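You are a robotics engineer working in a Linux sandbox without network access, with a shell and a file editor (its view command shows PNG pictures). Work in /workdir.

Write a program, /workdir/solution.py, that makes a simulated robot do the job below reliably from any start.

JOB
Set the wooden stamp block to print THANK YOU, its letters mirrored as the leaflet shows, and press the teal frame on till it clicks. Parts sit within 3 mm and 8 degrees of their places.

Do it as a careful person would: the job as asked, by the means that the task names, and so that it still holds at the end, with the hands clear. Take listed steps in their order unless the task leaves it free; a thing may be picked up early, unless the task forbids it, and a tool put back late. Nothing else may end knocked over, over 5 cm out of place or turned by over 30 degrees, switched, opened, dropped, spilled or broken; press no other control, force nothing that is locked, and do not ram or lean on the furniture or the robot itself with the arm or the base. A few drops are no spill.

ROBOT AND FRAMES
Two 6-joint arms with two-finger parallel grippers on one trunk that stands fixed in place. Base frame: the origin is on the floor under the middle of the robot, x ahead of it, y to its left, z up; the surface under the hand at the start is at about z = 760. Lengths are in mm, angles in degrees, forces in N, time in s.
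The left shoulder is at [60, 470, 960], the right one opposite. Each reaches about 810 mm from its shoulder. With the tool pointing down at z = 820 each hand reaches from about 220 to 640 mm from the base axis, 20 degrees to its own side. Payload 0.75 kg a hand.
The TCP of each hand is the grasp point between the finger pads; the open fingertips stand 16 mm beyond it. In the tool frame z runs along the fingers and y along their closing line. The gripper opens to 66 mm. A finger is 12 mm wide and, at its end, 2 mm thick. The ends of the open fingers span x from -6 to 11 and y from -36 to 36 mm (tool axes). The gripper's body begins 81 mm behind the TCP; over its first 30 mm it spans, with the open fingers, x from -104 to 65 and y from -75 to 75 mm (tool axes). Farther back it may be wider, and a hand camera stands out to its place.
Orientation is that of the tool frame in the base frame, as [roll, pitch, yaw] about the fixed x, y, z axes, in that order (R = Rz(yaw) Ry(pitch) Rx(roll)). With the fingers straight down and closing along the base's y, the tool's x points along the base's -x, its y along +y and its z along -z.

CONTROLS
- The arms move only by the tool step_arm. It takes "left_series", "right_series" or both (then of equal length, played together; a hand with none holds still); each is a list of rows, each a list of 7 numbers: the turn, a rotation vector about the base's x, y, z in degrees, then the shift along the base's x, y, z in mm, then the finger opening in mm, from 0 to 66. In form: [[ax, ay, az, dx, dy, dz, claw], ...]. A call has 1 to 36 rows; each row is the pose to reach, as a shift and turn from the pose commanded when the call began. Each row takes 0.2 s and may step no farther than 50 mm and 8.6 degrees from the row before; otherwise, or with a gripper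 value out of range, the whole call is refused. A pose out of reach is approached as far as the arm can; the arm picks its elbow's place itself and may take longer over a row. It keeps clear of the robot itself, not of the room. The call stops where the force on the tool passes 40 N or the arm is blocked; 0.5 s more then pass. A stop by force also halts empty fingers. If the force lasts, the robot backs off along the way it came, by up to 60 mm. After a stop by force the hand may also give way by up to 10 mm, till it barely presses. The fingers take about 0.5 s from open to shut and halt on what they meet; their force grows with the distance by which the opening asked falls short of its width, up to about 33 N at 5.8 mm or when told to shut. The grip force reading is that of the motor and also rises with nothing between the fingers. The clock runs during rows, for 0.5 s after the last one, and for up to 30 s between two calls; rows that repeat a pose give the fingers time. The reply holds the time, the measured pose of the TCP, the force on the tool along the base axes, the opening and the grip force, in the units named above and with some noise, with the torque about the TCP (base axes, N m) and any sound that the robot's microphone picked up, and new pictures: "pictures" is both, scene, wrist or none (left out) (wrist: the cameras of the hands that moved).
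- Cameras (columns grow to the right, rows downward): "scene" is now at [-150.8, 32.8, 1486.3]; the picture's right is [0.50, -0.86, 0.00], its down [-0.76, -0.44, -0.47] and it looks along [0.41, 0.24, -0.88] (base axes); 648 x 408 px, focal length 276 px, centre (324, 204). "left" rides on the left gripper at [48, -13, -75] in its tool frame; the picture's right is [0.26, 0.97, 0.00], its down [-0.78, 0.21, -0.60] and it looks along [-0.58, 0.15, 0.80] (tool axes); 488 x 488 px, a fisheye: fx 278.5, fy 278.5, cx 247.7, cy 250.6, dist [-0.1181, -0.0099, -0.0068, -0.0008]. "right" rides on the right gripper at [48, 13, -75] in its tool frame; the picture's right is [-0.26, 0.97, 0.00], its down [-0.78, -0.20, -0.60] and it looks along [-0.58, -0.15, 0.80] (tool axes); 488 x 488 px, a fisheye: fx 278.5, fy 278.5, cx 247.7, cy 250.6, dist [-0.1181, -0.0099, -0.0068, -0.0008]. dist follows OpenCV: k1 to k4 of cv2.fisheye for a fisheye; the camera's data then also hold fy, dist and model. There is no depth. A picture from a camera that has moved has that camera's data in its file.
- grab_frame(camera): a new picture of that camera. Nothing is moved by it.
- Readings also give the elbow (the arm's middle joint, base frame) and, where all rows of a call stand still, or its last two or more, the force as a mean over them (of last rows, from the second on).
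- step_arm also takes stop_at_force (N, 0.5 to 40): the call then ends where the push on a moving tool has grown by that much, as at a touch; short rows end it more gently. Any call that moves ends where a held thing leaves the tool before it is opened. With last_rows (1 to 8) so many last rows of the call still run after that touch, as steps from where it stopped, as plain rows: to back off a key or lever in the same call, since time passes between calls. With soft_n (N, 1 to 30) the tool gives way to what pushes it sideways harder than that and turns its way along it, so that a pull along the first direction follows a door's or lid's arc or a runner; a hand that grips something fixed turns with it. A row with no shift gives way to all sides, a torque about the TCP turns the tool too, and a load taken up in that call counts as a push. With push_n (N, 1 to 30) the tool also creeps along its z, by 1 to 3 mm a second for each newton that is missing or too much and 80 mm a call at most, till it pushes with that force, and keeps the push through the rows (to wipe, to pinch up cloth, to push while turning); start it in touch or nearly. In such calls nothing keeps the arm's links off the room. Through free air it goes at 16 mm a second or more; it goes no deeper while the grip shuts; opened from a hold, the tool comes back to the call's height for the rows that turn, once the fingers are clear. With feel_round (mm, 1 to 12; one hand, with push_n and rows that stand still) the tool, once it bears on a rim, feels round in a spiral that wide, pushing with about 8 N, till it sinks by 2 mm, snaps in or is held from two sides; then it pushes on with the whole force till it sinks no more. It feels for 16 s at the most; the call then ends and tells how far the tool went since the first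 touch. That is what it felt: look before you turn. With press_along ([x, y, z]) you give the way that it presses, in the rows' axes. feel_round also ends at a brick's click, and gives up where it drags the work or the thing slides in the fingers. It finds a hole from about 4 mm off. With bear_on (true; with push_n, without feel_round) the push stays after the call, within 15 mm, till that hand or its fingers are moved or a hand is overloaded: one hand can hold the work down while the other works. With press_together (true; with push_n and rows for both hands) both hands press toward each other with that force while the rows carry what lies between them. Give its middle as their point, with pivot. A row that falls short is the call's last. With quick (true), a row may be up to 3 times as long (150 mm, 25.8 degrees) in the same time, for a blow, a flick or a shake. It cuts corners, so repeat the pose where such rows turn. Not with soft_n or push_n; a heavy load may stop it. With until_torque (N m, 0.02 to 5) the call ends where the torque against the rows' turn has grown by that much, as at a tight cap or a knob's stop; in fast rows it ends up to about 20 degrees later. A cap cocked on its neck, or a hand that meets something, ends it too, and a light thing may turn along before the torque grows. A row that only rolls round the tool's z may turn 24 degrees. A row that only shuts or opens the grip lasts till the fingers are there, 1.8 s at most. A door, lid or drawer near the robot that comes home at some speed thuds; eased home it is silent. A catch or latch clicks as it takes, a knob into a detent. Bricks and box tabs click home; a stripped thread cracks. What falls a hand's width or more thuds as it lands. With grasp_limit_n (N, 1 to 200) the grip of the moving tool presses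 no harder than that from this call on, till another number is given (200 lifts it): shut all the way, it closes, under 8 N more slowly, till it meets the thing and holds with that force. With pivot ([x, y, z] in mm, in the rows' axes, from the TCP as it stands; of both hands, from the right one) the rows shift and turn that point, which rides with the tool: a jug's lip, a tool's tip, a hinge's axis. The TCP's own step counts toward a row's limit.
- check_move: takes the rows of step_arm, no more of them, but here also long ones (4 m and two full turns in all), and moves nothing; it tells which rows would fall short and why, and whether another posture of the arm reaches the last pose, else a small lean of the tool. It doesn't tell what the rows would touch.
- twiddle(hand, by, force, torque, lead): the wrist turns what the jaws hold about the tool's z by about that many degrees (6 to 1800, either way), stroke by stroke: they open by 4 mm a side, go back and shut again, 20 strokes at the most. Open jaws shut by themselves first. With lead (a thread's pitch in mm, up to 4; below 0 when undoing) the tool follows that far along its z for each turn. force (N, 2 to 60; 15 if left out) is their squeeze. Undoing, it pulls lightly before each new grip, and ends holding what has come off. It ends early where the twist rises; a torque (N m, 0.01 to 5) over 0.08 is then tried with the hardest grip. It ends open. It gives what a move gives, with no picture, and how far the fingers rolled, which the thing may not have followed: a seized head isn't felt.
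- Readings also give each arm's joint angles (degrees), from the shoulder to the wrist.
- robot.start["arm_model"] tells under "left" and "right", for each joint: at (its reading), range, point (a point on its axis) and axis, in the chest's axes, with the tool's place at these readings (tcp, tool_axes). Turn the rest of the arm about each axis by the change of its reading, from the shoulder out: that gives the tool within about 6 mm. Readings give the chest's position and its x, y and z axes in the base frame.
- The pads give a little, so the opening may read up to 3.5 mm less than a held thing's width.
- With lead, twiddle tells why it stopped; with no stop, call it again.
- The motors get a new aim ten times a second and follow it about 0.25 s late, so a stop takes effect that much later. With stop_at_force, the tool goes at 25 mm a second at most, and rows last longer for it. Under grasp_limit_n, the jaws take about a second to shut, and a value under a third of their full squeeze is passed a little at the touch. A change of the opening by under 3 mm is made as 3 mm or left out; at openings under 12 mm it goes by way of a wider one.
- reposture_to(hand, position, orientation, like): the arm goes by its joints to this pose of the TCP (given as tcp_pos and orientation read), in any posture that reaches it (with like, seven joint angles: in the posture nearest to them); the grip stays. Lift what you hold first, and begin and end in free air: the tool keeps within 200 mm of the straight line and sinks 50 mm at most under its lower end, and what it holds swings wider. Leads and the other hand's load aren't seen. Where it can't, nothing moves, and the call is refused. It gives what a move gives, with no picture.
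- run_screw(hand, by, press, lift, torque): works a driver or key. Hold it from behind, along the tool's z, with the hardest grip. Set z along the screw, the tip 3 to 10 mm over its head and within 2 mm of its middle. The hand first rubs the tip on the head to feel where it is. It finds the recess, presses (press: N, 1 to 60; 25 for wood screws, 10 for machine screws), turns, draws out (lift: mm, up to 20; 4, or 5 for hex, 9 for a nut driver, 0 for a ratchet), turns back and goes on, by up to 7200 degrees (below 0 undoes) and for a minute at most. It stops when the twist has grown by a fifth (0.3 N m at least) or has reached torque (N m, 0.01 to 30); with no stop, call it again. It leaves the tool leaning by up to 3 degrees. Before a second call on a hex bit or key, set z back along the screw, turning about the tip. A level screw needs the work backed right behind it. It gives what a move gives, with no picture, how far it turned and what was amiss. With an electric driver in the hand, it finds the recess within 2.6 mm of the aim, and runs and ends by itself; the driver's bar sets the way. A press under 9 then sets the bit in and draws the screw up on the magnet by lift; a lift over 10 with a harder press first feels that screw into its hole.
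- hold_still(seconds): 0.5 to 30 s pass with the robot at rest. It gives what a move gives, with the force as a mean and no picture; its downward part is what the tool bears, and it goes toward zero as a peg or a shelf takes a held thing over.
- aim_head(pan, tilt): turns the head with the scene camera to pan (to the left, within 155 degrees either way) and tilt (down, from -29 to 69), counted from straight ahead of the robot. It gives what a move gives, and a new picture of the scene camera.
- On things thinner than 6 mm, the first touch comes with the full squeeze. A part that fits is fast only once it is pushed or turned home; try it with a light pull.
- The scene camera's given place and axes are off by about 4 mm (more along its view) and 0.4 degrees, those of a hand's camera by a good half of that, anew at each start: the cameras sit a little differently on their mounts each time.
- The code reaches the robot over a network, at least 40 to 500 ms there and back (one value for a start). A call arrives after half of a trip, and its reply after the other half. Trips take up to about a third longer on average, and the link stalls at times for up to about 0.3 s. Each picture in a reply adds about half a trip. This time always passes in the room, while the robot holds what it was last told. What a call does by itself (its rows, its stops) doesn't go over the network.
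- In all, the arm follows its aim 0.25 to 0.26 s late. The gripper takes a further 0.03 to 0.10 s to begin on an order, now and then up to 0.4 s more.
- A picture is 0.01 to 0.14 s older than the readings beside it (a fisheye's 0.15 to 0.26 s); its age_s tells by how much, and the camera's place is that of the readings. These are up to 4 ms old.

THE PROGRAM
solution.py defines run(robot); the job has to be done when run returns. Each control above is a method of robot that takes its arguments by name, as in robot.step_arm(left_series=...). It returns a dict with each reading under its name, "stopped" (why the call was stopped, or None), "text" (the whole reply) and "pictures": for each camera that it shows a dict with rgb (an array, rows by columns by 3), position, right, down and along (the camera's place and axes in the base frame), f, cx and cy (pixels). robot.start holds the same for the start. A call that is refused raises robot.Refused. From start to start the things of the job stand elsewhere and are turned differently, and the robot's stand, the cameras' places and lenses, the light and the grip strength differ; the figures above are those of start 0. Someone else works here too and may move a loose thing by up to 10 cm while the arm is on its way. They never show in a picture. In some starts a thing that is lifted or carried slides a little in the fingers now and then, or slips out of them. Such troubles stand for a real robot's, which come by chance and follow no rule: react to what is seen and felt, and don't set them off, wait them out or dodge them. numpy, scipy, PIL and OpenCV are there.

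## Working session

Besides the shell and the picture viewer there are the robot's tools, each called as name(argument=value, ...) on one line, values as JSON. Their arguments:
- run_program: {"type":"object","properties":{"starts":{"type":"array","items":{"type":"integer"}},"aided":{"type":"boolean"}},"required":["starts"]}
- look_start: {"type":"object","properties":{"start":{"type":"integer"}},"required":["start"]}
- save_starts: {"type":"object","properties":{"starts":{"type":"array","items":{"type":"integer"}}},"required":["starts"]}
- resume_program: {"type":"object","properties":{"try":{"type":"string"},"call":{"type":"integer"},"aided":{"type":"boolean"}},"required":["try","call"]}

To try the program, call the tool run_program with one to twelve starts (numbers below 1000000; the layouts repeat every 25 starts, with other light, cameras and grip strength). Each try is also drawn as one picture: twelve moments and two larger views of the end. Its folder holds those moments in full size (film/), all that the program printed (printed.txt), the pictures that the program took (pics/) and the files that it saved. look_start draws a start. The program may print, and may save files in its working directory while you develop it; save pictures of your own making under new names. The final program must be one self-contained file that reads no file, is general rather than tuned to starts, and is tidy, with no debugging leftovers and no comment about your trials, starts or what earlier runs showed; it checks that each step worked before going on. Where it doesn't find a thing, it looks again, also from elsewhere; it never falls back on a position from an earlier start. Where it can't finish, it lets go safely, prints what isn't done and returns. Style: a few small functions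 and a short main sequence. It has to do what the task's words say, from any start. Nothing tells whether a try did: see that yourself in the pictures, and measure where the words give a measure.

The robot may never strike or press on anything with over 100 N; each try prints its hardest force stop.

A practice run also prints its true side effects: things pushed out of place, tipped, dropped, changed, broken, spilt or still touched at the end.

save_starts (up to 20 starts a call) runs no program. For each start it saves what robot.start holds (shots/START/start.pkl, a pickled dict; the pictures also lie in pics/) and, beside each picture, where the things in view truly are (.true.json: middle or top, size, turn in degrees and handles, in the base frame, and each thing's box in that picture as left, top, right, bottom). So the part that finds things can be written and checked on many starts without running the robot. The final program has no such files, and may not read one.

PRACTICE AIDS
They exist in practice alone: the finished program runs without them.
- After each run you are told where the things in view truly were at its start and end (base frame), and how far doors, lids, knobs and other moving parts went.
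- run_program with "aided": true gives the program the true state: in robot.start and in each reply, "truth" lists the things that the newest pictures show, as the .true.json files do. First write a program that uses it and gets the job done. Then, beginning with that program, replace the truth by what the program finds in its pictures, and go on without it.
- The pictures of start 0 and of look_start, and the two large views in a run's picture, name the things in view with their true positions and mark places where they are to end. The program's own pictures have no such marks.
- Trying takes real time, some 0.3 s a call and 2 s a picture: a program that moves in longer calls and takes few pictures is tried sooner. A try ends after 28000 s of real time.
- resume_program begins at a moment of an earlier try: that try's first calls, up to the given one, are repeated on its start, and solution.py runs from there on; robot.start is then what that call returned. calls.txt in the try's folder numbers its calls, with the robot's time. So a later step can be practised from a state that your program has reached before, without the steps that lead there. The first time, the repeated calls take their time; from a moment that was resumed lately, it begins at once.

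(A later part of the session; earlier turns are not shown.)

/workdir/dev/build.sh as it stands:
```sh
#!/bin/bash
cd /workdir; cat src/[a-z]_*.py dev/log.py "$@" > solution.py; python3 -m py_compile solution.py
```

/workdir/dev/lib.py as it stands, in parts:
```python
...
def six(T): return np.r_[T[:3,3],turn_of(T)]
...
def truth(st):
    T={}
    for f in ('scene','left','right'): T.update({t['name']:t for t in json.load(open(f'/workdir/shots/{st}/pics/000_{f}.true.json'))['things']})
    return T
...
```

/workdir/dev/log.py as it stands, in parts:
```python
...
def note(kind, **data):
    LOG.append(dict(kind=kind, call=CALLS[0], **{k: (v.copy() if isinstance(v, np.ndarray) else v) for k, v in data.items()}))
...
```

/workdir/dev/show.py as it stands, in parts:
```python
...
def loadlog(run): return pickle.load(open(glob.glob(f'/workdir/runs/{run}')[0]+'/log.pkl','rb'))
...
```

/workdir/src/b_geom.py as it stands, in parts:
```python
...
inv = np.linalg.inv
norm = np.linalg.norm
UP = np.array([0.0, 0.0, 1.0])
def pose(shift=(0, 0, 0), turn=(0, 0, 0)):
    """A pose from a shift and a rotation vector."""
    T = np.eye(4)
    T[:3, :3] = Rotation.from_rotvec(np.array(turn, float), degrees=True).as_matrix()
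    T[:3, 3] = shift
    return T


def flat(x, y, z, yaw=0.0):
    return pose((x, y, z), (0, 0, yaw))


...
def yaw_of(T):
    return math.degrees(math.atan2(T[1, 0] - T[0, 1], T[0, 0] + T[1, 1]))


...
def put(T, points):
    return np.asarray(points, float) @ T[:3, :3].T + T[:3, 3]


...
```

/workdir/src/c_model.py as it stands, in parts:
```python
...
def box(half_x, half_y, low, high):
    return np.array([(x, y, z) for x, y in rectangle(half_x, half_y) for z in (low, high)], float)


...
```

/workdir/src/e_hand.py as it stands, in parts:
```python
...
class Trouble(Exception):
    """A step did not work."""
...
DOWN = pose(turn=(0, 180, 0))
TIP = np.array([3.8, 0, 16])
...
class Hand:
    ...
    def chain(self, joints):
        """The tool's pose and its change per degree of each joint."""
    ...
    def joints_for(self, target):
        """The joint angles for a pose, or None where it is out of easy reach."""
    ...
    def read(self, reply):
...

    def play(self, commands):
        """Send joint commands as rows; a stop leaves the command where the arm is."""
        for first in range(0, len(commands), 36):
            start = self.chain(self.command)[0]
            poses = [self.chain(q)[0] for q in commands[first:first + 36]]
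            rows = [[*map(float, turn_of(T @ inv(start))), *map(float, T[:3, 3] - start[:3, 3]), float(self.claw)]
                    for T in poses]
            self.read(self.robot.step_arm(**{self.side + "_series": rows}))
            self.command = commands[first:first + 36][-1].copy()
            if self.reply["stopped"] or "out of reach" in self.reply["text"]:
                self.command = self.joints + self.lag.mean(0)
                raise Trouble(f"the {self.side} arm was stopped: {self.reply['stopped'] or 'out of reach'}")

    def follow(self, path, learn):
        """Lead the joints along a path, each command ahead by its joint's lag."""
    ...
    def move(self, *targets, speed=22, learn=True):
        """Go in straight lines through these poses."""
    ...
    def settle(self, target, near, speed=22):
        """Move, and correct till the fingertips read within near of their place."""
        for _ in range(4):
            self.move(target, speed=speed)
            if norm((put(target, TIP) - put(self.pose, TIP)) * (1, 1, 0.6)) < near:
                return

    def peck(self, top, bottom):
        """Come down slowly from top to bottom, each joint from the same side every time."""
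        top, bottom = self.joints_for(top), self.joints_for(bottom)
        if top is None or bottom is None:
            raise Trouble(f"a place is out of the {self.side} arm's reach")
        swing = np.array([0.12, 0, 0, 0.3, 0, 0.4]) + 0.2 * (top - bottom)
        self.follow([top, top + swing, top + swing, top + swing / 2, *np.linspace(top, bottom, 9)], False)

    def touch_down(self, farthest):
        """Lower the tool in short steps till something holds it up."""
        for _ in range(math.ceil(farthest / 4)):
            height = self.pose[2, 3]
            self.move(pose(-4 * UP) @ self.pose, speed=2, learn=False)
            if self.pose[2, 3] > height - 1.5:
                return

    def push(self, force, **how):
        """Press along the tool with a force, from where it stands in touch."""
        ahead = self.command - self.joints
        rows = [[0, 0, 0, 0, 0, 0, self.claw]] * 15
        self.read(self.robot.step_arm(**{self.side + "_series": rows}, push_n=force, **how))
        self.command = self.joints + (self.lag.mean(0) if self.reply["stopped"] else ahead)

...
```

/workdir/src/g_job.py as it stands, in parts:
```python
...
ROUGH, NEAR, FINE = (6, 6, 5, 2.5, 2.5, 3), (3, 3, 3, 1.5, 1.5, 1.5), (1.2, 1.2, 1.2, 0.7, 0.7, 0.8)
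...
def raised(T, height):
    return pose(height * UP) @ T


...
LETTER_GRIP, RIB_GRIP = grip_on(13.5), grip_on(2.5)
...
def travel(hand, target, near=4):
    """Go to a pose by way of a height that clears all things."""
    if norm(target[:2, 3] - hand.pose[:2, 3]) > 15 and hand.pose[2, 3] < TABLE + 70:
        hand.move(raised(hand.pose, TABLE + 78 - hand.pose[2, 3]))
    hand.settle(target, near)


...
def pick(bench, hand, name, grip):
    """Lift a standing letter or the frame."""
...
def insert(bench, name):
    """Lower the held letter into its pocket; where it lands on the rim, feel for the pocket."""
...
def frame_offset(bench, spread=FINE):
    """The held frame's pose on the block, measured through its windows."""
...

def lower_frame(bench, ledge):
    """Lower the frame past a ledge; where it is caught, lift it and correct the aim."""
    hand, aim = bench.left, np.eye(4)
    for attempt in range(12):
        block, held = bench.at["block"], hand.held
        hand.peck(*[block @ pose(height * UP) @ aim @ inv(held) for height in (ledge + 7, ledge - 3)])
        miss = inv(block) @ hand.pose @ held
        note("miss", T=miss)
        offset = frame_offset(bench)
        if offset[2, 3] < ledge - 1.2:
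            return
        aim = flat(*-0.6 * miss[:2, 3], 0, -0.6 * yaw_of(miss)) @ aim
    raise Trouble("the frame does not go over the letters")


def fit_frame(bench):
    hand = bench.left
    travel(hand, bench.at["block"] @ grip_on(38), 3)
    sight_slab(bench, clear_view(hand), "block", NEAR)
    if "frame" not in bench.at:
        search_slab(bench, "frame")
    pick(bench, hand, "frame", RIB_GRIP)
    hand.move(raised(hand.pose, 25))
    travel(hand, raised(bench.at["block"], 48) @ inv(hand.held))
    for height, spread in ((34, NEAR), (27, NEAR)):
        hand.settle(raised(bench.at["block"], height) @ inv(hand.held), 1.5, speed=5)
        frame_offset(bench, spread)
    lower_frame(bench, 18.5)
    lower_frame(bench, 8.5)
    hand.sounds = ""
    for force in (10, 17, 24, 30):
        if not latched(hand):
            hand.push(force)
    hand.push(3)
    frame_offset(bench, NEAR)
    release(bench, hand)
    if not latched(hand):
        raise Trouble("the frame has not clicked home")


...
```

```bash
cd /workdir && cut -c1-175 runs/020_start23/printed.txt | sed 's/  */ /g' | head -110
```

```text
loose []
seen [ 0.15 -1.73 27.47 0.63 0.56 -0.05]
19 sink 1.5 [-0.11 -1.75 26.08 0.53 0.66 -0.05] step [ 0. 0.12 0.08 -0.01 -0.4 0.05] dq [-0.01 0.18 -0.07 -0.03 0.03 0. ] F 0.6
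20 sink 1.5 [ 0.6 -0.75 24.9 0.53 0.66 -0.05] step [ 0. 0.12 0.08 0.02 -0.44 0.04] dq [ 0.01 0.36 -0.45 -0. 0.09 0.01] F 0.3
21 sink 0 [ 0.64 -0.41 25.01 0.63 0.66 -0.05] step [-0. -0. 0. 0.01 0.03 0.05] dq [ 0.01 -0.01 -0. -0.06 -0.07 0.03] F 0.3
22 sink 0 [ 0.73 -0.2 25.11 0.63 0.56 -0.05] step [-0. -0. 0. 0.05 0.1 0.03] dq [-0.04 -0. -0.01 0.09 -0.04 -0.07] F 0.3
23 sink 0 [ 1.37 -0.21 24.89 0.53 0.46 0.06] step [-0. -0. 0. 0.06 0.15 0.02] dq [ 0. 0.12 -0.18 0.14 0.09 0.05] F 2.2
24 sink 0 [ 0.9 -0.67 24.69 0.33 0.57 0.15] step [-0. -0. 0. -0.08 0.23 -0.02] dq [-0.02 0.06 -0.08 0.03 0.24 0.06] F 1.0
25 sink 0 [ 0.6 -0.72 24.59 0.33 0.57 0.15] step [-0. -0. 0. -0.04 0.08 -0.1 ] dq [-0.02 -0.04 0.1 0. -0.06 -0.02] F 0.3
26 sink 0 [ 0.5 -0.73 24.4 0.33 0.57 0.15] step [-0. -0. 0. 0.01 0.03 -0.11] dq [-0.01 -0. 0.04 0. -0.04 -0.01] F 2.0
27 sink 0 [ 0.4 -0.75 24.3 0.33 0.57 0.15] step [-0. -0. 0. 0.03 0.02 -0.12] dq [-0.01 -0.01 0.04 0. -0.03 -0.01] F 1.7
28 sink 0 [ 0.08 -0.7 24.01 0.33 0.57 0.15] step [-0. -0. 0. 0.04 0. -0.13] dq [-0.03 -0.01 0.08 0. -0.07 -0.03] F 1.8
29 sink 0 [ 0.72 -1.22 23.77 0.12 0.45 -0.34] step [-0. -0. 0. 0.11 -0.03 -0.15] dq [ 0. 0.09 -0.13 0.23 0.16 -0.58] F 2.3
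30 sink 0 [-0.22 -0.95 23.31 0.23 0.66 -0.05] step [-0. -0. 0. -0.09 -0.05 0.31] dq [-0. -0.01 0.11 -0.25 -0.08 0.38] F 2.2
31 sink 0 [-0.04 -1.25 23.19 0.13 0.56 -0.05] step [-0. -0. 0. 0.13 -0.12 0.01] dq [-0.02 -0. 0.03 0.15 0. -0.07] F 0.0
32 sink 0 [-0.13 -1.27 23.19 0.13 0.56 -0.05] step [-0. -0. 0. 0.05 -0.15 0.03] dq [-0.01 -0.02 0.03 0. -0.01 -0.01] F 0.5
seen [-0.12 -1.57 23.27 0.15 0.76 -0.11]
34 sink 0 [ 1.73 0.4 23.76 0.55 0.26 -0.09] step [-0. -0. 0. 0.04 -0.23 0.09] dq [-0.03 0.05 -0.17 0.21 -0.49 -0.09] F 2.5
35 sink 0 [ 1.17 -0.79 23.65 0.36 0.47 0.1 ] step [-0. -0. 0. -0.06 0.39 0.09] dq [ 0.05 -0.05 0.11 -0.07 0.22 0.26] F 0.3
36 sink 0 [ 0.22 -1.46 23.26 0.06 0.57 0.1 ] step [-0. -0. 0. -0.11 0.09 -0.04] dq [-0.08 0.04 -0.01 0.1 0.27 -0.12] F 0.5
37 sink 0 [ 0.01 -1.6 23.27 0.06 0.67 0.2 ] step [-0. -0. 0. -0.01 -0.16 -0.06] dq [ 0.02 -0.01 0.01 -0.09 0.05 0.16] F 0.8
38 sink 0 [-0.01 -1.5 23.27 0.06 0.67 0.2 ] step [-0. -0. 0. 0.01 -0.22 -0.15] dq [-0.01 0.02 -0.03 0. 0.01 -0.01] F 2.3
39 sink 0 [ 0.33 0.58 23.33 0.56 0.66 -0. ] step [-0. -0. 0. 0.03 -0.2 -0.15] dq [ 0.02 0.08 -0.14 -0.29 -0.35 -0.07] F 2.1
40 sink 0 [ 0.88 0.14 23.09 0.46 0.46 0. ] step [-0. -0. 0. 0.25 0.24 -0.07] dq [-0.01 -0.02 0.09 0.24 -0.09 -0.1 ] F 1.1
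41 sink 0 [ 0.9 0.04 22.99 0.46 0.46 0. ] step [-0. -0. 0. 0.07 0.23 -0.02] dq [ 0.01 -0.01 0.04 -0. -0.03 0.01] F 1.7
42 sink 0 [-0.23 -2.71 23.94 -0.34 0.77 0.1 ] step [-0. -0. 0. 0.05 0.21 -0.02] dq [-0.02 -0.02 -0.18 0.21 1.03 -0. ] F -0.9
43 sink 0 [ 1.51 -1.32 23.92 0.04 0.35 -0.39] step [-0. -0. 0. -0.08 -0.46 -0.03] dq [ 0.02 0.01 0. 0.14 -0.56 -0.52] F 2.0
44 sink 0 [ 2.16 -0.13 23.83 0.25 0.16 -0.18] step [-0. -0. 0. -0.25 0.03 0.4 ] dq [-0.03 0.08 -0.12 0.05 -0.24 0.16] F 2.5
45 sink 0 [ 0.49 -0.16 22.8 0.36 0.56 0. ] step [-0. -0. 0. -0.22 0.34 0.22] dq [ 0.02 -0.02 0.25 -0.43 -0.09 0.36] F 2.3
46 sink 0 [-0.29 -1.31 22.69 0.06 0.76 -0. ] step [-0. -0. 0. 0.11 0.12 -0.03] dq [-0. -0. 0.01 0. 0.35 -0.01] F -0.6
47 sink 0 [-1.13 -2.18 22.69 -0.24 0.97 0.09] step [-0. -0. 0. 0.11 -0.2 -0.01] dq [-0.02 0.04 -0.09 -0. 0.41 0.07] F -0.8
seen [-0.79 -2.3 22.37 -0.1 1.07 0.15]
49 sink 0 [ 1.21 0.57 22.48 0.7 0.57 0.07] step [-0. -0. 0. 0.08 -0.45 -0.12] dq [ 0.02 -0.02 0.04 -0.03 -0.97 -0.05] F 1.9
50 sink 0 [ 0.6 -0.98 22.16 0.3 0.76 0.06] step [-0. -0. 0. 0.07 0.35 -0.07] dq [ 0.02 0.03 -0.01 0.06 0.43 -0.01] F 0.6
51 sink 0 [ 0.6 -0.98 22.16 0.3 0.76 0.06] step [-0. -0. 0. -0.02 -0.02 -0.02] dq [0. 0. 0. 0. 0. 0.] F 0.8
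52 sink 0 [ 0.6 -0.97 22.06 0.3 0.76 0.06] step [-0. -0. 0. -0.02 -0.02 -0.02] dq [ 0. 0.01 0.01 0. -0.01 -0. ] F -0.4
53 sink 0 [ 0.49 -1.12 22.06 0.2 0.86 0.06] step [-0. -0. 0. -0.02 -0.02 -0.02] dq [ 0.01 0.08 -0.15 -0.03 0.21 0.02] F -0.3
54 sink 0 [ 0.56 -0.97 22.06 0.3 0.86 0.06] step [-0. -0. 0. -0.02 -0.07 -0.02] dq [ 0.02 -0.03 0.06 -0.06 -0.11 0.04] F 1.5
55 sink 0 [ 0.58 -1.07 21.96 0.3 0.86 0.06] step [-0. -0. 0. -0.02 -0.03 -0.02] dq [ 0.01 -0.01 0.04 -0. -0.03 0.01] F 1.8
56 sink 0 [ 0.48 -1.11 21.76 0.2 0.86 0.06] step [-0. -0. 0. -0.03 -0.04 -0.01] dq [-0.03 0.06 -0.08 0.06 0.1 -0.05] F 1.3
57 sink 0 [ 0.48 -1.11 21.76 0.2 0.86 0.06] step [-0. -0. 0. -0.02 -0.07 -0.02] dq [-0. -0. 0. 0. -0. -0.] F 0.6
58 sink 0 [ 0.58 -1.06 21.76 0.3 0.86 0.06] step [-0. -0. 0. -0.02 -0.07 -0.02] dq [ 0.03 -0.05 0.09 -0.06 -0.13 0.05] F 1.5
59 sink 0 [ 0.69 -0.94 21.75 0.3 0.76 0.06] step [-0. -0. 0. -0.03 -0.04 -0.01] dq [-0.03 -0.01 0.02 0.09 -0.07 -0.06] F -1.0
60 sink 0 [ 0.85 -0.72 21.96 0.3 0.76 0.06] step [-0. -0. 0. -0.04 -0.01 -0.02] dq [-0. 0.05 -0.13 -0. 0.08 0. ] F 0.0
61 sink 0 [ 0.93 -0.6 21.96 0.3 0.76 0.06] step [-0. -0. 0. -0.04 0.06 -0.02] dq [-0. 0.03 -0.06 -0. 0.03 0. ] F 1.3
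62 sink 0 [ 0.83 -0.61 21.86 0.3 0.76 0.06] step [-0. -0. 0. -0.04 0.09 -0.02] dq [-0.01 -0.01 0.04 0. -0.03 -0.01] F 1.1
seen [ 0.28 -0.58 22.21 0.48 0.71 0.14]
64 sink 0 [ 0.29 -0.56 22.11 0.47 0.7 -0.16] step [-0. -0. 0. 0.1 0.03 -0.13] dq [-0. 0.01 0. 0.01 -0.01 -0.31] F 1.7
65 sink 0 [ 0.28 -0.55 22.01 0.47 0.7 -0.16] step [-0. -0. 0. 0.11 0.03 0.11] dq [ 0. 0.01 0.01 0. -0.01 -0. ] F 1.6
66 sink 0 [ 0.08 -0.59 21.92 0.47 0.7 -0.16] step [-0. -0. 0. 0.11 0.03 0.11] dq [-0.01 -0.02 0.07 0. -0.04 -0.02] F 2.0
67 sink 0 [ 0.14 -1.48 21.88 0.28 0.71 0.14] step [-0. -0. 0. 0.14 -0. 0.09] dq [ 0.02 -0.02 0.03 0.11 0.15 0.28] F -0.4
68 sink 0 [ 1.36 -0.23 21.67 0.58 0.31 0.15] step [-0. -0. 0. 0.01 -0.16 -0.1 ] dq [-0.03 0. 0.05 0.18 -0.53 -0.08] F 0.2
69 sink 0 [ 1.15 -0.97 20.75 0.48 0.41 0.15] step [-0. -0. 0. -0.08 0.23 -0.1 ] dq [ 0.04 0.02 0.14 -0.03 -0.02 0.05] F 1.0
70 sink 0 [-0.65 -1.33 20.81 0.37 0.81 0.04] step [-0. -0. 0. -0.14 0.06 -0.07] dq [-0.03 -0.03 0.06 -0.29 0.29 -0.03] F -0.5
71 sink 0 [ 0.02 -1.31 20.58 0.38 0.61 0.14] step [-0. -0. 0. 0.18 -0.24 -0.07] dq [-0.01 0.01 0.03 0.17 -0.15 0.03] F 0.9
72 sink 0 [ 0. -1.21 20.59 0.38 0.61 0.14] step [-0. -0. 0. 0.04 -0.15 -0.12] dq [-0.01 0.02 -0.03 0. 0.01 -0.01] F -0.6
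73 sink 0 [ 1.02 -1.35 20.74 0.26 0.4 -0.25] step [-0. -0. 0. 0.06 -0.14 -0.12] dq [ 0. 0.06 -0.16 0.26 0.07 -0.49] F 0.8
74 sink 0 [ 1.08 -1.11 20.85 0.36 0.4 -0.25] step [-0. -0. 0. -0.17 -0.03 0.26] dq [ 0.01 -0.02 0.03 -0.06 -0.09 0.04] F 0.1
75 sink 0 [ 0.09 -0.02 20.93 0.57 0.61 0.04] step [-0. -0. 0. -0.15 0.02 0.25] dq [-0.03 0.03 -0.06 -0.31 -0.03 0.37] F 1.0
76 sink 1.5 [ 0.58 0.87 21.05 0.88 0.51 0.15] step [ 0. 0.12 0.08 0.21 -0.09 -0.1 ] dq [ 0.03 -0.04 0.06 -0.1 -0.33 0.17] F 0.6
77 sink 0 [ 0.87 -0.19 21. 0.58 0.51 0.15] step [-0. -0. 0. 0.23 0.34 -0.19] dq [ 0.02 0.05 -0.1 0.18 0.3 -0.05] F 0.9
seen [ 1.1 -0.26 20.52 0.57 0.39 0.18]
seen [ 1.9 0.68 30.52 0.08 -0.16 -0.03]
86 sink 1.5 [ 1.16 -0.46 27.8 -0.21 0.05 0.26] step [0. 0.11 0.09 0.06 0.31 0.01] dq [ 0.02 0.19 0.17 -0.02 -0.01 0.31] F 2.5
87 sink 1.5 [-0.04 -1.74 25.8 -0.61 0.25 0.26] step [ 0. 0.11 0.09 0.03 -0.02 -0.21] dq [-0.04 0.13 0.14 0.06 0.17 -0.08] F 1.8
88 sink 0 [-0.26 -1.84 25.5 -0.63 0.34 -0.14] step [-0. -0. 0. 0.08 -0.22 -0.22] dq [ 0.02 0.03 0.01 -0.08 0.03 -0.36] F 3.9
89 sink 0 [ 0.9 -2.12 24.84 -0.62 0.04 -0.04] step [-0. -0. 0. 0.11 -0.27 0.1 ] dq [ 0.02 -0. 0.14 0.27 -0.3 0.03] F 2.6
90 sink 0 [ 0.17 -1.82 23.78 -0.73 0.14 -0.14] step [-0. -0. 0. -0.17 -0.18 0.1 ] dq [-0.07 0.16 -0.1 -0.03 0.08 -0.16] F 0.5
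91 sink 0 [ 1.02 -0.45 23.49 -0.42 -0.16 0.07] step [-0. -0. 0. 0. -0.22 0.13] dq [-0.04 0.03 0.01 0.09 -0.46 0.14] F 4.0
92 sink 0 [ 0.81 -0.57 23.2 -0.42 -0.06 0.07] step [-0. -0. 0. 0.01 0.15 -0.05] dq [ 0.02 0.02 0.02 -0.09 0.01 0.05] F 3.1
93 sink 0 [ 0.72 -0.68 22.99 -0.42 -0.06 0.07] step [-0. -0. 0. 0.03 0.1 -0.05] dq [-0. -0.02 0.07 0. -0.06 -0. ] F 2.9
94 sink 0 [ 0.44 -0.86 22.8 -0.52 -0.06 0.07] step [-0. -0. 0. 0.03 0.06 -0.05] dq [-0.04 0.02 0.01 0.06 0.06 -0.06] F 0.2
95 sink 0 [ 0.36 -0.97 22.59 -0.52 -0.06 0.07] step [-0. -0. 0. 0.06 -0.01 -0.06] dq [-0. -0.02 0.07 0. -0.06 -0. ] F 1.6
96 sink 0 [-0.19 -1.51 22.39 -0.62 0.04 0.06] step [-0. -0. 0. 0.07 -0.04 -0.06] dq [-0. -0.04 0.11 -0.03 0.07 0. ] F 0.7
97 sink 0 [ 0.14 -1.1 22.3 -0.52 0.04 0.06] step [-0. -0. 0. 0.11 -0.21 -0.07] dq [ 0.03 0.05 -0.08 -0.06 -0.06 0.05] F 2.7
98 sink 0 [ 0.13 -1.09 22.2 -0.52 0.04 0.06] step [-0. -0. 0. 0.09 -0.09 -0.07] dq [ 0. 0.01 0.01 0. -0.01 -0. ] F 2.7
99 sink 0 [ 1.91 -1.55 22. -0.72 -0.46 0.07] step [-0. -0. 0. 0.09 -0.09 -0.07] dq [-0.03 0.06 -0.07 0.57 -0.09 -0.23] F 2.3
seen [ 2.22 -1.8 21.84 -0.57 -0.59 -0.07]
101 sink 0 [ 1.29 -0.62 21.72 -0.28 -0.3 -0.28] step [-0. -0. 0. -0.45 0.03 0.2 ] dq [ 0.02 0.05 -0.06 -0.44 -0.07 -0.03] F 1.7
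102 sink 0 [ 1.19 -0.64 21.63 -0.28 -0.3 -0.18] step [-0. -0. 0. -0.11 0.15 0.26] dq [-0.01 -0.01 0.04 -0. -0.03 0.09] F 1.2
103 sink 0 [-0. -0.12 21.49 -0.16 -0.09 0.12] step [-0. -0. 0. -0.09 0.13 0.17] dq [-0.04 -0.02 0.07 -0.25 -0.04 0.34] F 2.2
seen [-0.22 -0.32 21.31 -0.14 -0.09 0.22]
105 sink 0 [ 0.41 -0.87 20.87 -0.34 -0.19 0.32] step [-0. -0. 0. 0.25 0.02 -0.25] dq [ 0.01 0.1 -0.11 0.2 0.12 0.04] F 1.2
106 sink 0 [ 0.21 -0.9 20.67 -0.34 -0.19 0.32] step [-0. -0. 0. 0.04 -0.01 -0.27] dq [-0.02 -0.02 0.07 0. -0.05 -0.02] F 1.0
107 sink 0 [ 0.73 -1.63 20.61 -0.45 -0.4 -0.08] step [-0. -0. 0. 0.08 -0.04 -0.28] dq [-0.01 -0.09 0.18 0.26 -0.1 -0.5 ] F 0.0
108 sink 0 [-0.12 -0.93 20.58 -0.36 -0.1 -0.18] step [-0. -0. 0. -0.13 -0.12 0.1 ] dq [ 0.01 0.1 -0.19 -0.33 0.16 0.02] F 0.9
109 sink 0 [ 0.25 -0.52 20.48 -0.26 -0.2 -0.18] step [-0. -0. 0. 0.14 -0.09 0.1 ] dq [-0. 0.01 0. 0.03 -0.15 -0.01] F 2.0
110 sink 0 [ 0.62 -1.28 20.13 -0.36 -0.3 -0.18] step [-0. -0. 0. 0.12 0.04 0.11] dq [ 0.02 -0.05 0.16 0.15 -0.08 -0.03] F 0.4
111 sink 0 [ 0.56 -1.53 20.13 -0.45 -0.3 -0.08] step [-0. -0. 0. -0.07 -0.07 0.16] dq [-0.01 0.01 -0.03 0.05 0.1 0.07] F 1.0
112 sink 0 [ 0.61 -1.32 19.94 -0.45 -0.29 0.12] step [-0. -0. 0. -0.09 -0.12 0.09] dq [-0. 0.06 -0.07 -0.01 0.01 0.2 ] F 0.8
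113 sink 0 [ 0.52 -1.34 19.94 -0.45 -0.29 0.12] step [-0. -0. 0. -0.07 -0.08 -0.08] dq [-0.01 -0.02 0.03 0. -0.01 -0.01] F 0.8
114 sink 0 [ 0.6 -1.22 19.94 -0.45 -0.29 0.12] step [-0. -0. 0. -0.05 -0.09 -0.08] dq [ 0. 0.03 -0.06 -0. 0.03 0. ] F 0.3
115 sink 0 [ 0.95 0.98 20.11 0.15 -0.4 -0.07] step [-0. -0. 0. -0.05 -0.06 -0.08] dq [-0. -0.02 0.03 -0.25 -0.56 -0.11] F 1.3
116 sink 0 [-0.12 -0.45 19.8 -0.25 -0.1 -0.08] step [-0. -0. 0. 0.17 0.41 -0. ] dq [ 0. 0.04 -0.04 -0.04 0.49 0.01] F 0.4
117 sink 0 [ 0.31 -1.5 19.84 -0.55 -0.2 -0.08] step [-0. -0. 0. 0.19 -0. 0. ] dq [-0. 0.02 -0.05 0.26 0.24 -0.1 ] F -0.6
118 sink 0 [ 0.39 -1.35 20.05 -0.45 -0.2 -0.08] step [-0. -0. 0. -0.03 -0.15 0.08] dq [ 0.02 -0.05 0.06 -0.06 -0.09 0.04] F 0.0
seen [ 0.33 -1.45 19.9 -0.44 -0.2 -0.1 ]
120 sink 0 [ 0.51 -1.31 19.9 -0.44 -0.2 -0.1 ] step [-0. -0. 0. -0.03 -0.14 0.09] dq [ 0.01 0.05 -0.09 -0. 0.04 0.01] F 1.2
121 sink 0 [ 0.59 -1.2 20. -0.44 -0.2 -0.1 ] step [-0. -0. 0. -0.05 -0.09 0.09] dq [ 0. 0.02 -0.07 -0. 0.04 0. ] F -0.1
122 sink 0 [ 2.19 0.23 19.89 -0.02 -0.59 0.31] step [-0. -0. 0. -0.05 -0.06 0.1 ] dq [ 0.02 -0. 0.04 0.11 -0.61 0.38] F 2.3
123 sink 0 [ 0.77 0.11 19.14 -0.02 -0.29 0.21] step [-0. -0. 0. -0.2 0.41 -0.19] dq [-0.01 0. 0.15 -0.26 0.02 -0.03] F 0.8
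124 sink 0 [-0.77 -1.53 18.84 -0.54 0. -0.1 ] step [-0. -0. 0. 0.07 0.21 -0.19] dq [-0.05 0.02 0.01 0.04 0.57 -0.37] F 0.3
125 sink 0 [-0.67 -1.51 18.84 -0.54 0. -0.1 ] step [-0. -0. 0. 0.17 -0.3 0.03] dq [ 0.01 0.02 -0.03 -0. 0.01 0.01] F 0.4
126 sink 0 [-0. -1.41 19.11 -0.54 -0.2 -0.1 ] step [-0. -0. 0. 0.15 -0.29 0.03] dq [-0.02 -0.01 -0.03 0.18 -0.06 -0.08] F 1.0
127 sink 0 [ 0.11 -1.3 19.21 -0.54 -0.3 -0.1 ] step [-0. -0. 0. 0.03 -0.18 0.07] dq [-0.03 -0.02 0.02 0.09 -0.05 -0.06] F -0.1
128 sink 0 [ 2.08 0.93 19.01 0.18 -0.69 0.32] step [-0. -0. 0. 0.02 -0.14 0.06] dq [ 0.07 -0.01 0.09 -0.07 -0.9 0.5 ] F 1.9
129 sink 0 [ 1.31 -0.25 18.9 -0.23 -0.5 0.01] step [-0. -0. 0. -0.09 0.53 -0.23] dq [-0.03 0.07 -0.13 0.07 0.52 -0.35] F 0.1
130 sink 0 [ 1.32 -0.34 18.8 -0.23 -0.5 0.01] step [-0. -0. 0. -0.09 0.2 0.02] dq [ 0.01 -0.01 0.04 0. -0.03 0.01] F 1.7
131 sink 0 [ 0.93 -0.6 18.5 -0.24 -0.4 -0.09] step [-0. -0. 0. -0.11 0.19 0.02] dq [ 0.01 -0.03 0.11 -0.09 -0.03 -0.06] F 2.4
132 sink 0 [-0.32 -2.09 18.7 -0.64 -0.1 -0.1 ] step [-0. -0. 0. -0.06 0.09 0.09] dq [-0.01 -0.03 -0. -0.04 0.53 -0. ] F -0.1
```

```bash
cd /workdir && python3 - <<'E'
import re
p='src/e_hand.py'; s=open(p).read()
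s=s.replace('''    def play(self, commands):
''','''    def step(self, rows, **how):
        try:
            self.read(self.robot.step_arm(**{self.side + "_series": rows}, **how))
        except self.robot.Refused as refusal:
            raise Trouble(f"a move was refused: {refusal}") from None

    def play(self, commands):
''')
s=s.replace('''            self.read(self.robot.step_arm(**{self.side + "_series": rows}))
''','''            self.step(rows)
''')
s=s.replace('''        rows = [[0, 0, 0, 0, 0, 0, self.claw]] * 15
        self.read(self.robot.step_arm(**{self.side + "_series": rows}, push_n=force, **how))
''','''        self.step([[0, 0, 0, 0, 0, 0, self.claw]] * 15, push_n=force, **how)
''')
a=s.index('    def peck('); b=s.index('    def touch_down(')
s=s[:a]+'''    def swoop(self, top, bottom):
        """Come down from top to bottom, each joint from the same side every time."""
        top, bottom = self.joints_for(top), self.joints_for(bottom)
        if top is None or bottom is None:
            raise Trouble(f"a place is out of the {self.side} arm's reach")
        start = top + (0.12, 0, 0, 0.3, 0, 0.4) + 0.2 * (top - bottom)
        self.follow([*np.linspace(self.joints, start, 4)[1:], start, *np.linspace(start, bottom, 8)[1:]], False)

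    def slant(self):
        """The fingertips' way per mm of height when only the shoulder moves."""
        shoulder = self.chain(self.joints)[1][:, 1]
        way = shoulder[:3] + np.cross(np.radians(shoulder[3:]), self.pose[:3, :3] @ TIP)
        return way / way[2]

    def dip(self, depth):
        """Go down by the shoulder alone: the other joints stay stuck, so the way is known."""
        turn = np.eye(6)[1] * depth / -self.chain(self.joints)[1][2, 1]
        self.play([self.command + turn * share for share in (0.2, 0.4, 0.6, 0.8, 1, 1)])

'''+s[b:]
open(p,'w').write(s)

p='src/g_job.py'; s=open(p).read()
a=s.index('def lower_frame('); b=s.index('def fit_frame(')
s=s[:a]+'''def frame_miss(bench, ledge):
    """The frame's height, and how it would lie on the block after a dip to a ledge."""
    hand = bench.left
    height = (inv(bench.at["block"]) @ hand.pose @ hand.held)[2, 3]
    return height, inv(bench.at["block"]) @ pose(hand.slant() * (ledge - height)) @ hand.pose @ hand.held


def lines_up(bench, ledge, play):
    height, miss = frame_miss(bench, ledge)
    note("miss", T=miss, height=height, play=play)
    return abs(miss[0, 3]) < play and abs(miss[1, 3]) + 0.6 * abs(yaw_of(miss)) < play and height > ledge + 1


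def lower_frame(bench, ledge, clear, swing):
    """Swoop to a clear height over a ledge till the frame lines up, then dip it past the ledge."""
    hand, play, dips = bench.left, 0.3, 0
    aim = pose(inv(bench.at["block"])[:3, :3] @ hand.slant() * (clear - ledge) + ledge * UP)
    for _ in range(150):
        hand.swoop(*[bench.at["block"] @ raised(aim, height) @ inv(hand.held) for height in (swing, 0)])
        height, miss = frame_miss(bench, ledge)
        aim = flat(*np.clip(-0.45 * np.r_[miss[:2, 3], height - clear, yaw_of(miss)], -1, 1)) @ aim
        play += 0.025
        if lines_up(bench, ledge, play) or abs(height - clear) > 2:
            frame_offset(bench)
        if lines_up(bench, ledge, play + 0.1):
            hand.dip(frame_miss(bench, ledge)[0] - ledge + 3.5)
            if put(frame_offset(bench), box(50, 34, 0, 0))[:, 2].max() < ledge - 1.2:
                return
            play, dips = 0.3, dips + 1
        if dips > 9 or norm(aim[:3, 3] - clear * UP) > 8:
            break
    raise Trouble("the frame does not go over the letters")


'''+s[b:]
s=s.replace('''    lower_frame(bench, 18.5)
    lower_frame(bench, 8.5)
''','''    lower_frame(bench, 19, 24, 6)
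    lower_frame(bench, 9, 12, 3.5)
''')
open(p,'w').write(s)
E
cat > dev/x4.py <<'E'
def fit_frame(bench):
    hand = bench.left
    pick(bench, hand, "frame", RIB_GRIP)
    hand.move(raised(hand.pose, 25))
    travel(hand, raised(bench.at["block"], 48) @ inv(hand.held))
    for cycle in range(5):
        for height, spread in ((34, NEAR), (28, NEAR)):
            hand.settle(raised(bench.at["block"], height) @ inv(hand.held), 1.5, speed=5)
            frame_offset(bench, spread)
        lower_frame(bench, 19, 24, 6)
        note("trouble", text="past letters")
        lower_frame(bench, 9, 12, 3.5)
        note("trouble", text="past skirt")
        hand.move(raised(bench.at["block"], 40) @ inv(hand.held), speed=4)
E
cat > dev/fr.py <<'E'
from show import *
for run in sys.argv[1:]:
  for d in sorted(glob.glob(f'/workdir/runs/{run}')):
    L=loadlog(os.path.basename(d)); print('==',os.path.basename(d))
    on=False; line=''; seen=set(); n=0
    f=lambda v:' '.join(f'{x:.1f}' for x in v)
    for e in L:
        k=e['kind']
        if k=='held' and e['name']=='frame':
            on=True; line+=f" held[{f(six(DOWN@e['held'])[[2,3,4]])}]"
        if not on: continue
        if k=='miss' and e['call'] not in seen:
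            seen.add(e['call']); n+=1; last=f"miss[{f(six(e['T'])[[0,1,5]])}] h{e['height']:.1f}"
            if os.environ.get('V'): print('   ',e['call'],last)
        if k=='through': line+=f" blk[{f(six(e['T'])[:3])}] {e['share']:.2f}"
        if k=='end': print(e['call'],f'[{f(six(e["T"]))}]',f"F{e['force']:.0f}",line,f'| {n} '+last if n else ''); line=''; n=0
        if k=='trouble': print(e['call'],e['text'])
        if k=='call' and e['rep'].get('heard'): print(e['call'],e['rep']['heard'])
E
dev/build.sh dev/resume.py dev/x4.py; python3 - <<'E'
import sys; sys.path.insert(0,'/workdir/dev')
from lib import *
print([truth(s)['wooden stamp block'].get('turned', truth(s)['wooden stamp block'].get('turn')) for s in range(25)])
print(truth(0)['wooden stamp block'])
E
```

```text
[None, None, None, None, None, None, None, None, None, None, None, None, None, None, None, None, None, None, None, None, None, None, None, None, None]
{'name': 'wooden stamp block', 'centre': [437.0, 171.0, 772.0], 'size': [118.0, 88.0, 24.0], 'yaw': -90.0, 'tilt': 0, 'foot_top_z': [760.0, 784.0], 'box': [404, 76, 494, 195]}
```

resume_program(try="019_start23", call=357)

```text
start 23: the program ran to its end; ended at 1116 s after 224 calls; force stops 0; side effects: stamp frame is still touched; picture: runs/021_start23/film.png
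truly, at the start (base frame, mm): wooden stamp block middle [445.0, 86.0, 772.0], turned -106.0 degrees; letter a block middle [474.0, -73.0, 776.0], turned -94.0 degrees; letter h block middle [471.0, -121.0, 776.0], turned -94.0 degrees; letter k block middle [468.0, -169.0, 776.0], turned -94.0 degrees; letter n block middle [465.0, -217.0, 776.0], turned -94.0 degrees; letter o block middle [425.0, -70.0, 776.0], turned -94.0 degrees; letter t block middle [421.0, -118.0, 776.0], turned -94.0 degrees; letter u block middle [418.0, -166.0, 776.0], turned -94.0 degrees; letter y block middle [415.0, -214.0, 776.0], turned -94.0 degrees; teal keeper frame middle [457.0, 252.0, 772.0], turned 111.0 degrees; green type tray middle [445.0, -144.0, 765.0], turned -94.0 degrees; scalloped lunch box front wall middle [363.0, -552.0, 913.0], turned to 71.9 degrees (shut 0.0, open 90.0); scalloped lunch box right front flap middle [272.0, -587.0, 899.0], turned to 82.6 degrees (shut 0.0, open 90.0)
truly, at the end (base frame, mm): wooden stamp block middle [438.0, 103.0, 772.0], turned -105.0 degrees; letter a block middle [464.0, 96.0, 790.0], turned -105.0 degrees; letter k block middle [475.0, 137.0, 790.0], turned -106.0 degrees; letter n block middle [469.0, 116.0, 790.0], turned -105.0 degrees; letter o block middle [413.0, 110.0, 790.0], turned -105.0 degrees; letter u block middle [419.0, 130.0, 790.0], turned -106.0 degrees; letter y block middle [408.0, 90.0, 790.0], turned -105.0 degrees; teal keeper frame middle [439.0, 103.0, 823.0], turned 75.0 degrees; green type tray middle [445.0, -143.0, 765.0], turned -94.0 degrees; scalloped lunch box front wall middle [363.0, -552.0, 913.0], turned to 71.9 degrees (shut 0.0, open 90.0); scalloped lunch box right front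 flap middle [272.0, -587.0, 899.0], turned to 82.6 degrees (shut 0.0, open 90.0); scalloped lunch box left front flap middle [457.0, -579.0, 900.0], turned to 82.5 degrees (shut 0.0, open 90.0); scalloped lunch box middle [365.0, -603.0, 820.0], turned -178.0 degrees; scalloped lunch box right wall middle [265.0, -629.0, 845.0], turned to 69.4 degrees (shut 0.0, open 90.0); rubber stamp middle [605.0, -495.0, 799.0], turned -82.0 degrees; scalloped lunch box left wall middle [468.0, -621.0, 845.0], turned to 69.0 degrees (shut 0.0, open 90.0)
truly, parts that move: scalloped lunch box front wall turns from 0 (shut) to 90 (open) degrees: 71.9 at the start, 71.9 to 71.9 on the way, 71.9 at the end; scalloped lunch box right front flap turns from 0 (shut) to 90 (open) degrees: 82.6 at the start, 82.6 to 82.6 on the way, 82.6 at the end; scalloped lunch box left front flap turns from 0 (shut) to 90 (open) degrees: 82.5 at the start, 82.5 to 82.5 on the way, 82.5 at the end; scalloped lunch box right wall turns from 0 (shut) to 90 (open) degrees: 69.4 at the start, 69.4 to 69.4 on the way, 69.4 at the end; scalloped lunch box left wall turns from 0 (shut) to 90 (open) degrees: 69 at the start, 69 to 69 on the way, 69 at the end
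loose []
cpu 7
```

```bash
cd /workdir; python3 dev/fr.py '021_*'; V=1 python3 dev/fr.py '021_*' | head -60 | grep '^  ' | cut -c5- | paste - - - ; python3 - <<'E'
import sys; sys.path.insert(0,'/workdir/dev')
from lib import *
print([truth(s)['wooden stamp block']['yaw'] for s in range(25)])
E
```

```text
== 021_start23
17 [-0.5 1.1 32.3 2.1 0.9 -0.2] F-4  held[-18.5 0.4 -0.0] blk[0.6 -0.8 0.2] 0.59 
21 [1.1 -1.8 28.9 0.8 1.2 -0.2] F-3  held[-18.5 0.4 0.1] blk[-0.1 -0.1 -0.1] 0.61 
24 [0.7 0.1 22.5 0.0 -0.3 0.0] F4  held[-18.4 0.4 0.0] blk[-0.1 0.3 0.2] 0.75 | 2 miss[0.0 -0.3 -0.0] h22.7
26 [0.7 1.3 24.5 0.2 -0.3 -0.1] F5  held[-18.5 0.5 0.1] blk[0.1 -0.2 0.2] 0.73 | 2 miss[-0.1 0.1 0.0] h24.7
28 [-1.3 0.3 18.6 -0.3 0.3 -0.2] F5  held[-18.5 0.6 0.1] blk[0.0 0.5 0.1] 0.76 | 1 miss[-0.3 0.3 -0.1] h24.5
30 [0.4 0.1 20.8 -0.2 -0.4 0.1] F2  held[-18.5 0.5 0.0] blk[-0.3 -0.6 0.2] 0.74 | 1 miss[0.0 -0.8 0.1] h21.0
32 [-0.0 1.1 18.9 0.3 -1.0 0.1] F5  held[-18.5 0.7 0.0] blk[-0.3 0.3 0.1] 0.76 | 1 miss[0.1 -0.2 0.1] h20.8
39 [-0.8 0.3 18.9 -0.0 0.1 0.0] F4  held[-18.5 1.1 -0.2] blk[0.0 -0.1 -0.4] 0.78 | 5 miss[0.4 0.4 0.0] h25.1
45 [-0.5 0.8 19.2 -0.4 0.3 0.1] F4  held[-18.5 1.0 -0.4] blk[0.2 -0.3 -0.1] 0.77 | 4 miss[0.5 -0.3 0.1] h25.4
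50 [-0.4 -0.7 18.2 -0.8 0.4 -0.0] F6  held[-18.6 0.5 -0.4] blk[-0.0 0.2 -0.6] 0.73 | 3 miss[0.4 0.3 -0.1] h23.9
55 [-0.8 1.2 18.8 0.5 0.3 -0.3] F6  held[-18.5 1.2 -0.6] blk[0.2 -0.2 0.7] 0.76 | 3 miss[-0.4 0.3 -0.2] h25.1
59 [1.3 1.5 24.3 -0.6 -0.1 0.2] F3  held[-18.4 0.6 -0.7] blk[-0.1 -0.4 -0.1] 0.72 | 3 miss[0.3 0.1 0.1] h24.1
61 [1.1 -0.3 22.1 -0.3 0.1 0.1] F4  held[-18.5 0.4 -0.8] blk[-0.1 0.3 -0.4] 0.72 | 2 miss[0.5 -0.6 0.1] h21.8
63 [0.5 1.0 24.6 0.3 0.4 0.1] F5  held[-18.4 0.5 -0.8] blk[0.4 -0.2 0.2] 0.71 | 2 miss[-0.0 -0.3 0.1] h24.7
65 [-1.5 -0.0 13.9 -0.9 1.1 0.0] F1  held[-18.6 0.4 -0.6] blk[-0.4 -1.2 0.1] 0.73 | 1 miss[-0.4 -0.1 0.1] h24.6
65 past letters
67 [-0.5 -0.5 9.4 0.4 -0.1 -0.1] F2  held[-18.6 0.4 -0.6] blk[-0.0 1.4 -0.5] 0.73 | 1 miss[-0.4 1.0 0.1] h8.9
69 [-0.1 0.7 11.5 0.3 -0.0 0.4] F5  held[-18.6 0.4 -0.6] blk[0.4 -0.2 -0.2] 0.73 | 2 miss[-0.1 0.1 0.1] h11.3
72 [-0.3 0.6 9.0 0.8 -0.4 0.1] F4  held[-18.7 0.8 -0.8] blk[-0.1 -0.4 0.2] 0.69 | 2 miss[-0.4 0.3 0.0] h10.2
77 [0.2 -0.0 7.8 -0.4 0.3 0.2] F3  held[-18.7 0.6 -0.8] blk[-1.2 -0.4 -0.5] 0.70 | 3 miss[0.3 -0.3 0.2] h10.1
83 [0.7 0.4 11.2 -0.2 -0.1 0.3] F4  held[-18.7 0.4 -0.8] blk[0.1 0.3 0.5] 0.72 | 5 miss[0.4 0.1 0.2] h11.6
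85 [-0.1 0.1 6.5 -0.4 0.2 0.2] F3  held[-18.7 0.5 -0.9] blk[-1.2 -0.6 -0.4] 0.68 | 1 miss[0.3 -0.0 0.3] h11.2
85 past skirt
89 [0.3 1.9 33.3 0.2 -1.0 -0.0] F-7  held[-18.4 0.4 -1.1] blk[-1.6 -2.9 0.2] 0.60 
92 [-0.2 -1.6 26.9 -0.4 1.2 -0.2] F-3  held[-18.5 0.4 -1.0] blk[0.5 0.4 -0.2] 0.64 
102 [-0.4 -0.3 21.1 -0.5 0.4 -0.1] F2  held[-18.5 0.3 -0.9] blk[-0.4 0.3 -0.1] 0.71 | 9 miss[-1.1 -0.3 -0.1] h21.1
104 [0.8 0.8 23.7 0.1 -0.1 0.1] F2  held[-18.5 0.4 -1.0] blk[0.2 -0.3 0.2] 0.73 | 2 miss[0.4 -0.3 0.2] h23.8
106 [-0.1 -0.6 18.3 -0.2 0.1 0.2] F5  held[-18.5 0.4 -0.9] blk[-0.2 0.2 -0.3] 0.71 | 1 miss[0.1 -0.1 0.1] h23.7
108 [0.4 1.3 23.7 0.1 0.3 0.0] F5  held[-18.5 0.6 -0.9] blk[0.1 -0.5 0.2] 0.72 | 1 miss[-0.3 -0.0 0.2] h23.8
114 [-0.0 0.2 19.5 0.2 0.0 -0.2] F6  held[-18.5 1.0 -1.2] blk[-0.4 0.1 -0.2] 0.73 | 5 miss[0.5 -0.2 -0.1] h24.9
116 [-0.2 0.5 21.5 -0.4 0.2 -0.1] F2  held[-18.5 0.8 -1.3] blk[0.3 0.1 0.2] 0.72 | 1 miss[-0.3 0.2 -0.1] h21.7
119 [0.4 1.1 24.0 -0.3 0.3 0.3] F3  held[-18.4 0.6 -1.4] blk[0.1 -0.3 -0.0] 0.70 | 3 miss[-0.3 -0.1 0.2] h23.9
121 [0.2 0.5 20.0 -0.6 0.3 0.2] F7  held[-18.5 0.4 -1.4] blk[-0.1 0.4 -0.1] 0.74 | 1 miss[-0.4 0.1 0.3] h24.0
125 [-0.6 0.5 20.9 -0.3 0.1 -0.1] F2  held[-18.5 0.4 -1.4] blk[0.1 -0.4 0.3] 0.67 | 3 miss[-0.7 -0.2 -0.0] h21.2
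128 [-1.1 0.2 13.3 -1.3 0.9 0.1] F1  held[-18.6 0.5 -1.4] blk[-0.3 -2.2 -0.3] 0.72 | 2 miss[0.5 -0.3 0.0] h25.1
128 past letters
134 [0.9 -0.0 11.9 0.2 -0.0 -0.1] F4  held[-18.6 0.3 -1.4] blk[-0.1 0.7 0.2] 0.75 | 5 miss[0.3 0.0 -0.0] h12.0
138 [0.9 0.7 12.2 0.2 0.1 -0.0] F4  held[-18.6 0.4 -1.4] blk[0.1 0.1 0.2] 0.74 | 4 miss[0.4 0.1 -0.2] h12.4
140 [-0.1 -0.6 5.3 0.4 0.5 -0.0] F2  held[-18.6 0.8 -1.6] blk[-1.2 -0.3 0.1] 0.72 | 1 miss[0.3 0.0 -0.0] h12.2
140 past skirt
143 [2.8 2.2 35.9 -0.5 -0.5 -0.1] F2  held[-18.4 0.5 -1.8] blk[-1.4 -3.4 -0.4] 0.59 
145 [0.7 -0.7 27.7 0.8 0.9 0.1] F-3  held[-18.4 0.5 -1.7] blk[0.5 0.4 0.7] 0.64 
152 [0.1 0.3 16.8 -0.4 0.1 -0.0] F5  held[-18.6 0.4 -1.7] blk[-0.6 0.3 -0.2] 0.71 | 5 miss[0.3 0.4 -0.1] h24.2
152 past letters
155 [-0.3 -0.3 4.7 0.0 0.2 0.1] F2  held[-18.7 1.1 -1.8] blk[-1.3 -0.5 -0.4] 0.71 | 1 miss[-0.4 0.4 -0.0] h11.9
155 past skirt
158 [1.2 1.0 33.7 -1.7 0.3 0.0] F4  held[-18.5 0.6 -1.9] blk[-0.9 -2.3 -0.2] 0.59 
160 [1.1 -0.7 28.2 0.6 0.2 0.0] F-3  held[-18.4 0.7 -1.9] blk[0.2 0.4 0.8] 0.64 
163 [0.7 1.1 25.0 -0.3 -0.3 0.1] F3  held[-18.5 0.4 -1.8] blk[-0.1 0.1 -0.2] 0.71 | 2 miss[-0.3 0.0 0.1] h24.8
165 [-0.5 0.9 18.4 -0.2 -0.1 -0.1] F5  held[-18.6 0.5 -1.8] blk[-0.2 0.1 0.2] 0.77 | 1 miss[-0.3 -0.0 0.1] h25.0
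167 [0.9 1.3 24.7 -0.1 -0.2 -0.0] F2  held[-18.5 0.5 -1.9] blk[0.1 -0.2 -0.3] 0.71 | 1 miss[0.2 0.1 -0.0] h24.3
169 [-0.2 0.9 18.8 -0.1 -0.2 -0.1] F7  held[-18.6 0.6 -1.8] blk[-0.3 0.4 0.1] 0.77 | 1 miss[-0.1 0.2 -0.0] h24.7
175 [0.4 0.6 22.2 -0.4 0.0 0.0] F1  held[-18.5 0.3 -1.8] blk[0.1 -0.4 -0.2] 0.75 | 5 miss[0.0 -0.3 -0.1] h21.9
177 [-0.1 1.8 21.0 0.1 -0.3 -0.2] F6  held[-18.5 0.6 -1.8] blk[-0.1 0.2 0.3] 0.75 | 1 miss[-0.1 0.0 0.0] h22.2
183 [2.1 2.0 26.2 0.0 -0.2 0.4] F6  held[-18.5 0.5 -1.9] blk[0.1 -0.6 -0.1] 0.69 | 5 miss[1.0 0.1 0.2] h26.1
186 [1.0 0.9 25.5 -0.0 -0.1 0.3] F4  held[-18.5 0.3 -2.0] blk[0.1 0.2 -0.1] 0.71 | 3 miss[-0.0 0.0 0.3] h25.3
188 [-0.6 0.5 18.8 0.5 -0.0 -0.2] F6  held[-18.6 0.9 -2.1] blk[0.0 0.5 -0.0] 0.77 | 1 miss[-0.0 -0.2 0.3] h25.5
195 [0.7 1.1 23.1 -0.6 -0.2 -0.1] F2  held[-18.5 0.4 -2.2] blk[-0.2 -0.5 -0.2] 0.74 | 6 miss[-0.1 -0.1 -0.1] h22.8
197 [0.1 -0.1 19.2 -1.0 -0.1 -0.1] F5  held[-18.6 0.4 -2.3] blk[-0.0 0.4 0.1] 0.78 | 1 miss[0.0 0.4 -0.1] h23.1
200 [-0.7 -0.1 16.2 -0.1 0.3 -0.1] F4  held[-18.5 0.5 -2.3] blk[-0.0 -0.3 -0.1] 0.75 | 1 miss[-0.1 -0.4 0.1] h25.4
200 past letters
204 [-0.2 -0.4 4.8 -0.2 0.4 -0.0] F5  held[-18.7 0.7 -2.2] blk[-0.9 0.0 -0.0] 0.73 | 2 miss[-0.4 0.0 0.1] h13.2
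204 past skirt
207 [2.1 1.5 33.7 -1.0 0.2 0.0] F2  held[-18.5 0.4 -2.4] blk[-0.3 -2.1 0.3] 0.56 
209 [1.3 -1.5 28.2 0.1 0.7 -0.0] F-3  held[-18.5 0.5 -2.3] blk[0.2 0.4 -0.1] 0.67 
214 [-1.6 -0.4 12.9 -0.8 0.3 -0.2] F2  held[-18.6 0.4 -2.3] blk[-0.6 -0.8 0.0] 0.75 | 3 miss[0.1 0.3 -0.1] h25.6
214 past letters
216 [1.0 0.6 14.4 0.4 -0.4 0.3] F5  held[-18.6 0.5 -2.2] blk[0.2 0.7 -0.3] 0.73 | 1 miss[0.3 0.3 0.2] h14.1
221 [0.9 0.7 12.3 0.2 -0.5 0.0] F4  held[-18.6 0.4 -2.2] blk[-0.2 0.2 0.2] 0.75 | 5 miss[0.1 0.2 -0.0] h12.6
223 [-0.3 -0.3 5.9 0.5 -0.4 -0.0] F5  held[-18.7 1.1 -2.3] blk[-0.4 -0.2 -0.1] 0.73 | 1 miss[0.3 -0.0 0.0] h12.3
223 past skirt
22 miss[-0.6 1.8 -0.1] h23.7	23 miss[0.0 -0.3 -0.0] h22.7	24 miss[0.1 -0.5 0.0] h22.5
25 miss[-0.1 0.1 0.0] h24.7	26 miss[-0.3 0.3 -0.1] h24.5	29 miss[0.0 -0.8 0.1] h21.0
30 miss[0.1 -0.2 0.1] h20.8	33 miss[-0.6 1.0 0.1] h22.2	34 miss[-0.0 -0.5 0.2] h24.6
35 miss[0.5 0.4 -0.2] h25.5	36 miss[-0.5 0.8 0.0] h23.0	37 miss[0.4 0.4 0.0] h25.1
40 miss[-0.7 -0.4 0.0] h22.1	41 miss[0.4 -0.6 0.3] h23.2	42 miss[-0.5 0.1 -0.2] h23.9
43 miss[0.5 -0.3 0.1] h25.4	46 miss[0.2 -1.0 0.2] h23.9	47 miss[-1.4 0.5 -0.2] h23.6
48 miss[0.4 0.3 -0.1] h23.9	51 miss[1.7 -0.4 0.2] h24.6	52 miss[-0.2 -0.6 -0.0] h23.6
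53 miss[-0.4 0.3 -0.2] h25.1	56 miss[0.5 0.7 0.1] h23.0	57 miss[-2.3 0.7 -0.3] h25.5
58 miss[0.3 0.1 0.1] h24.1	59 miss[0.5 0.5 0.2] h24.3	60 miss[0.5 -0.6 0.1] h21.8
61 miss[0.6 -0.9 0.1] h22.1	62 miss[-0.0 -0.3 0.1] h24.7	63 miss[-0.4 -0.1 0.1] h24.6
66 miss[-0.4 1.0 0.1] h8.9	67 miss[-0.5 -0.6 -0.1] h9.4	68 miss[-0.1 0.1 0.1] h11.3
69 miss[-0.5 0.2 0.4] h11.5	70 miss[-0.4 0.3 0.0] h10.2	73 miss[-0.3 0.6 0.1] h13.3
74 miss[-0.5 0.3 -0.1] h10.6	75 miss[0.3 -0.3 0.2] h10.1	78 miss[1.3 -0.9 -0.0] h11.2
[-90.0, -8.0, 19.0, 155.0, 35.0, 65.0, -11.0, 134.0, 145.0, -139.0, 21.0, 138.0, -160.0, -151.0, 28.0, -77.0, -174.0, -117.0, -60.0, 153.0, 33.0, -35.0, 161.0, -106.0, -129.0]Exception ignored on flushing sys.stdout:
BrokenPipeError: [Errno 32] Broken pipe
```

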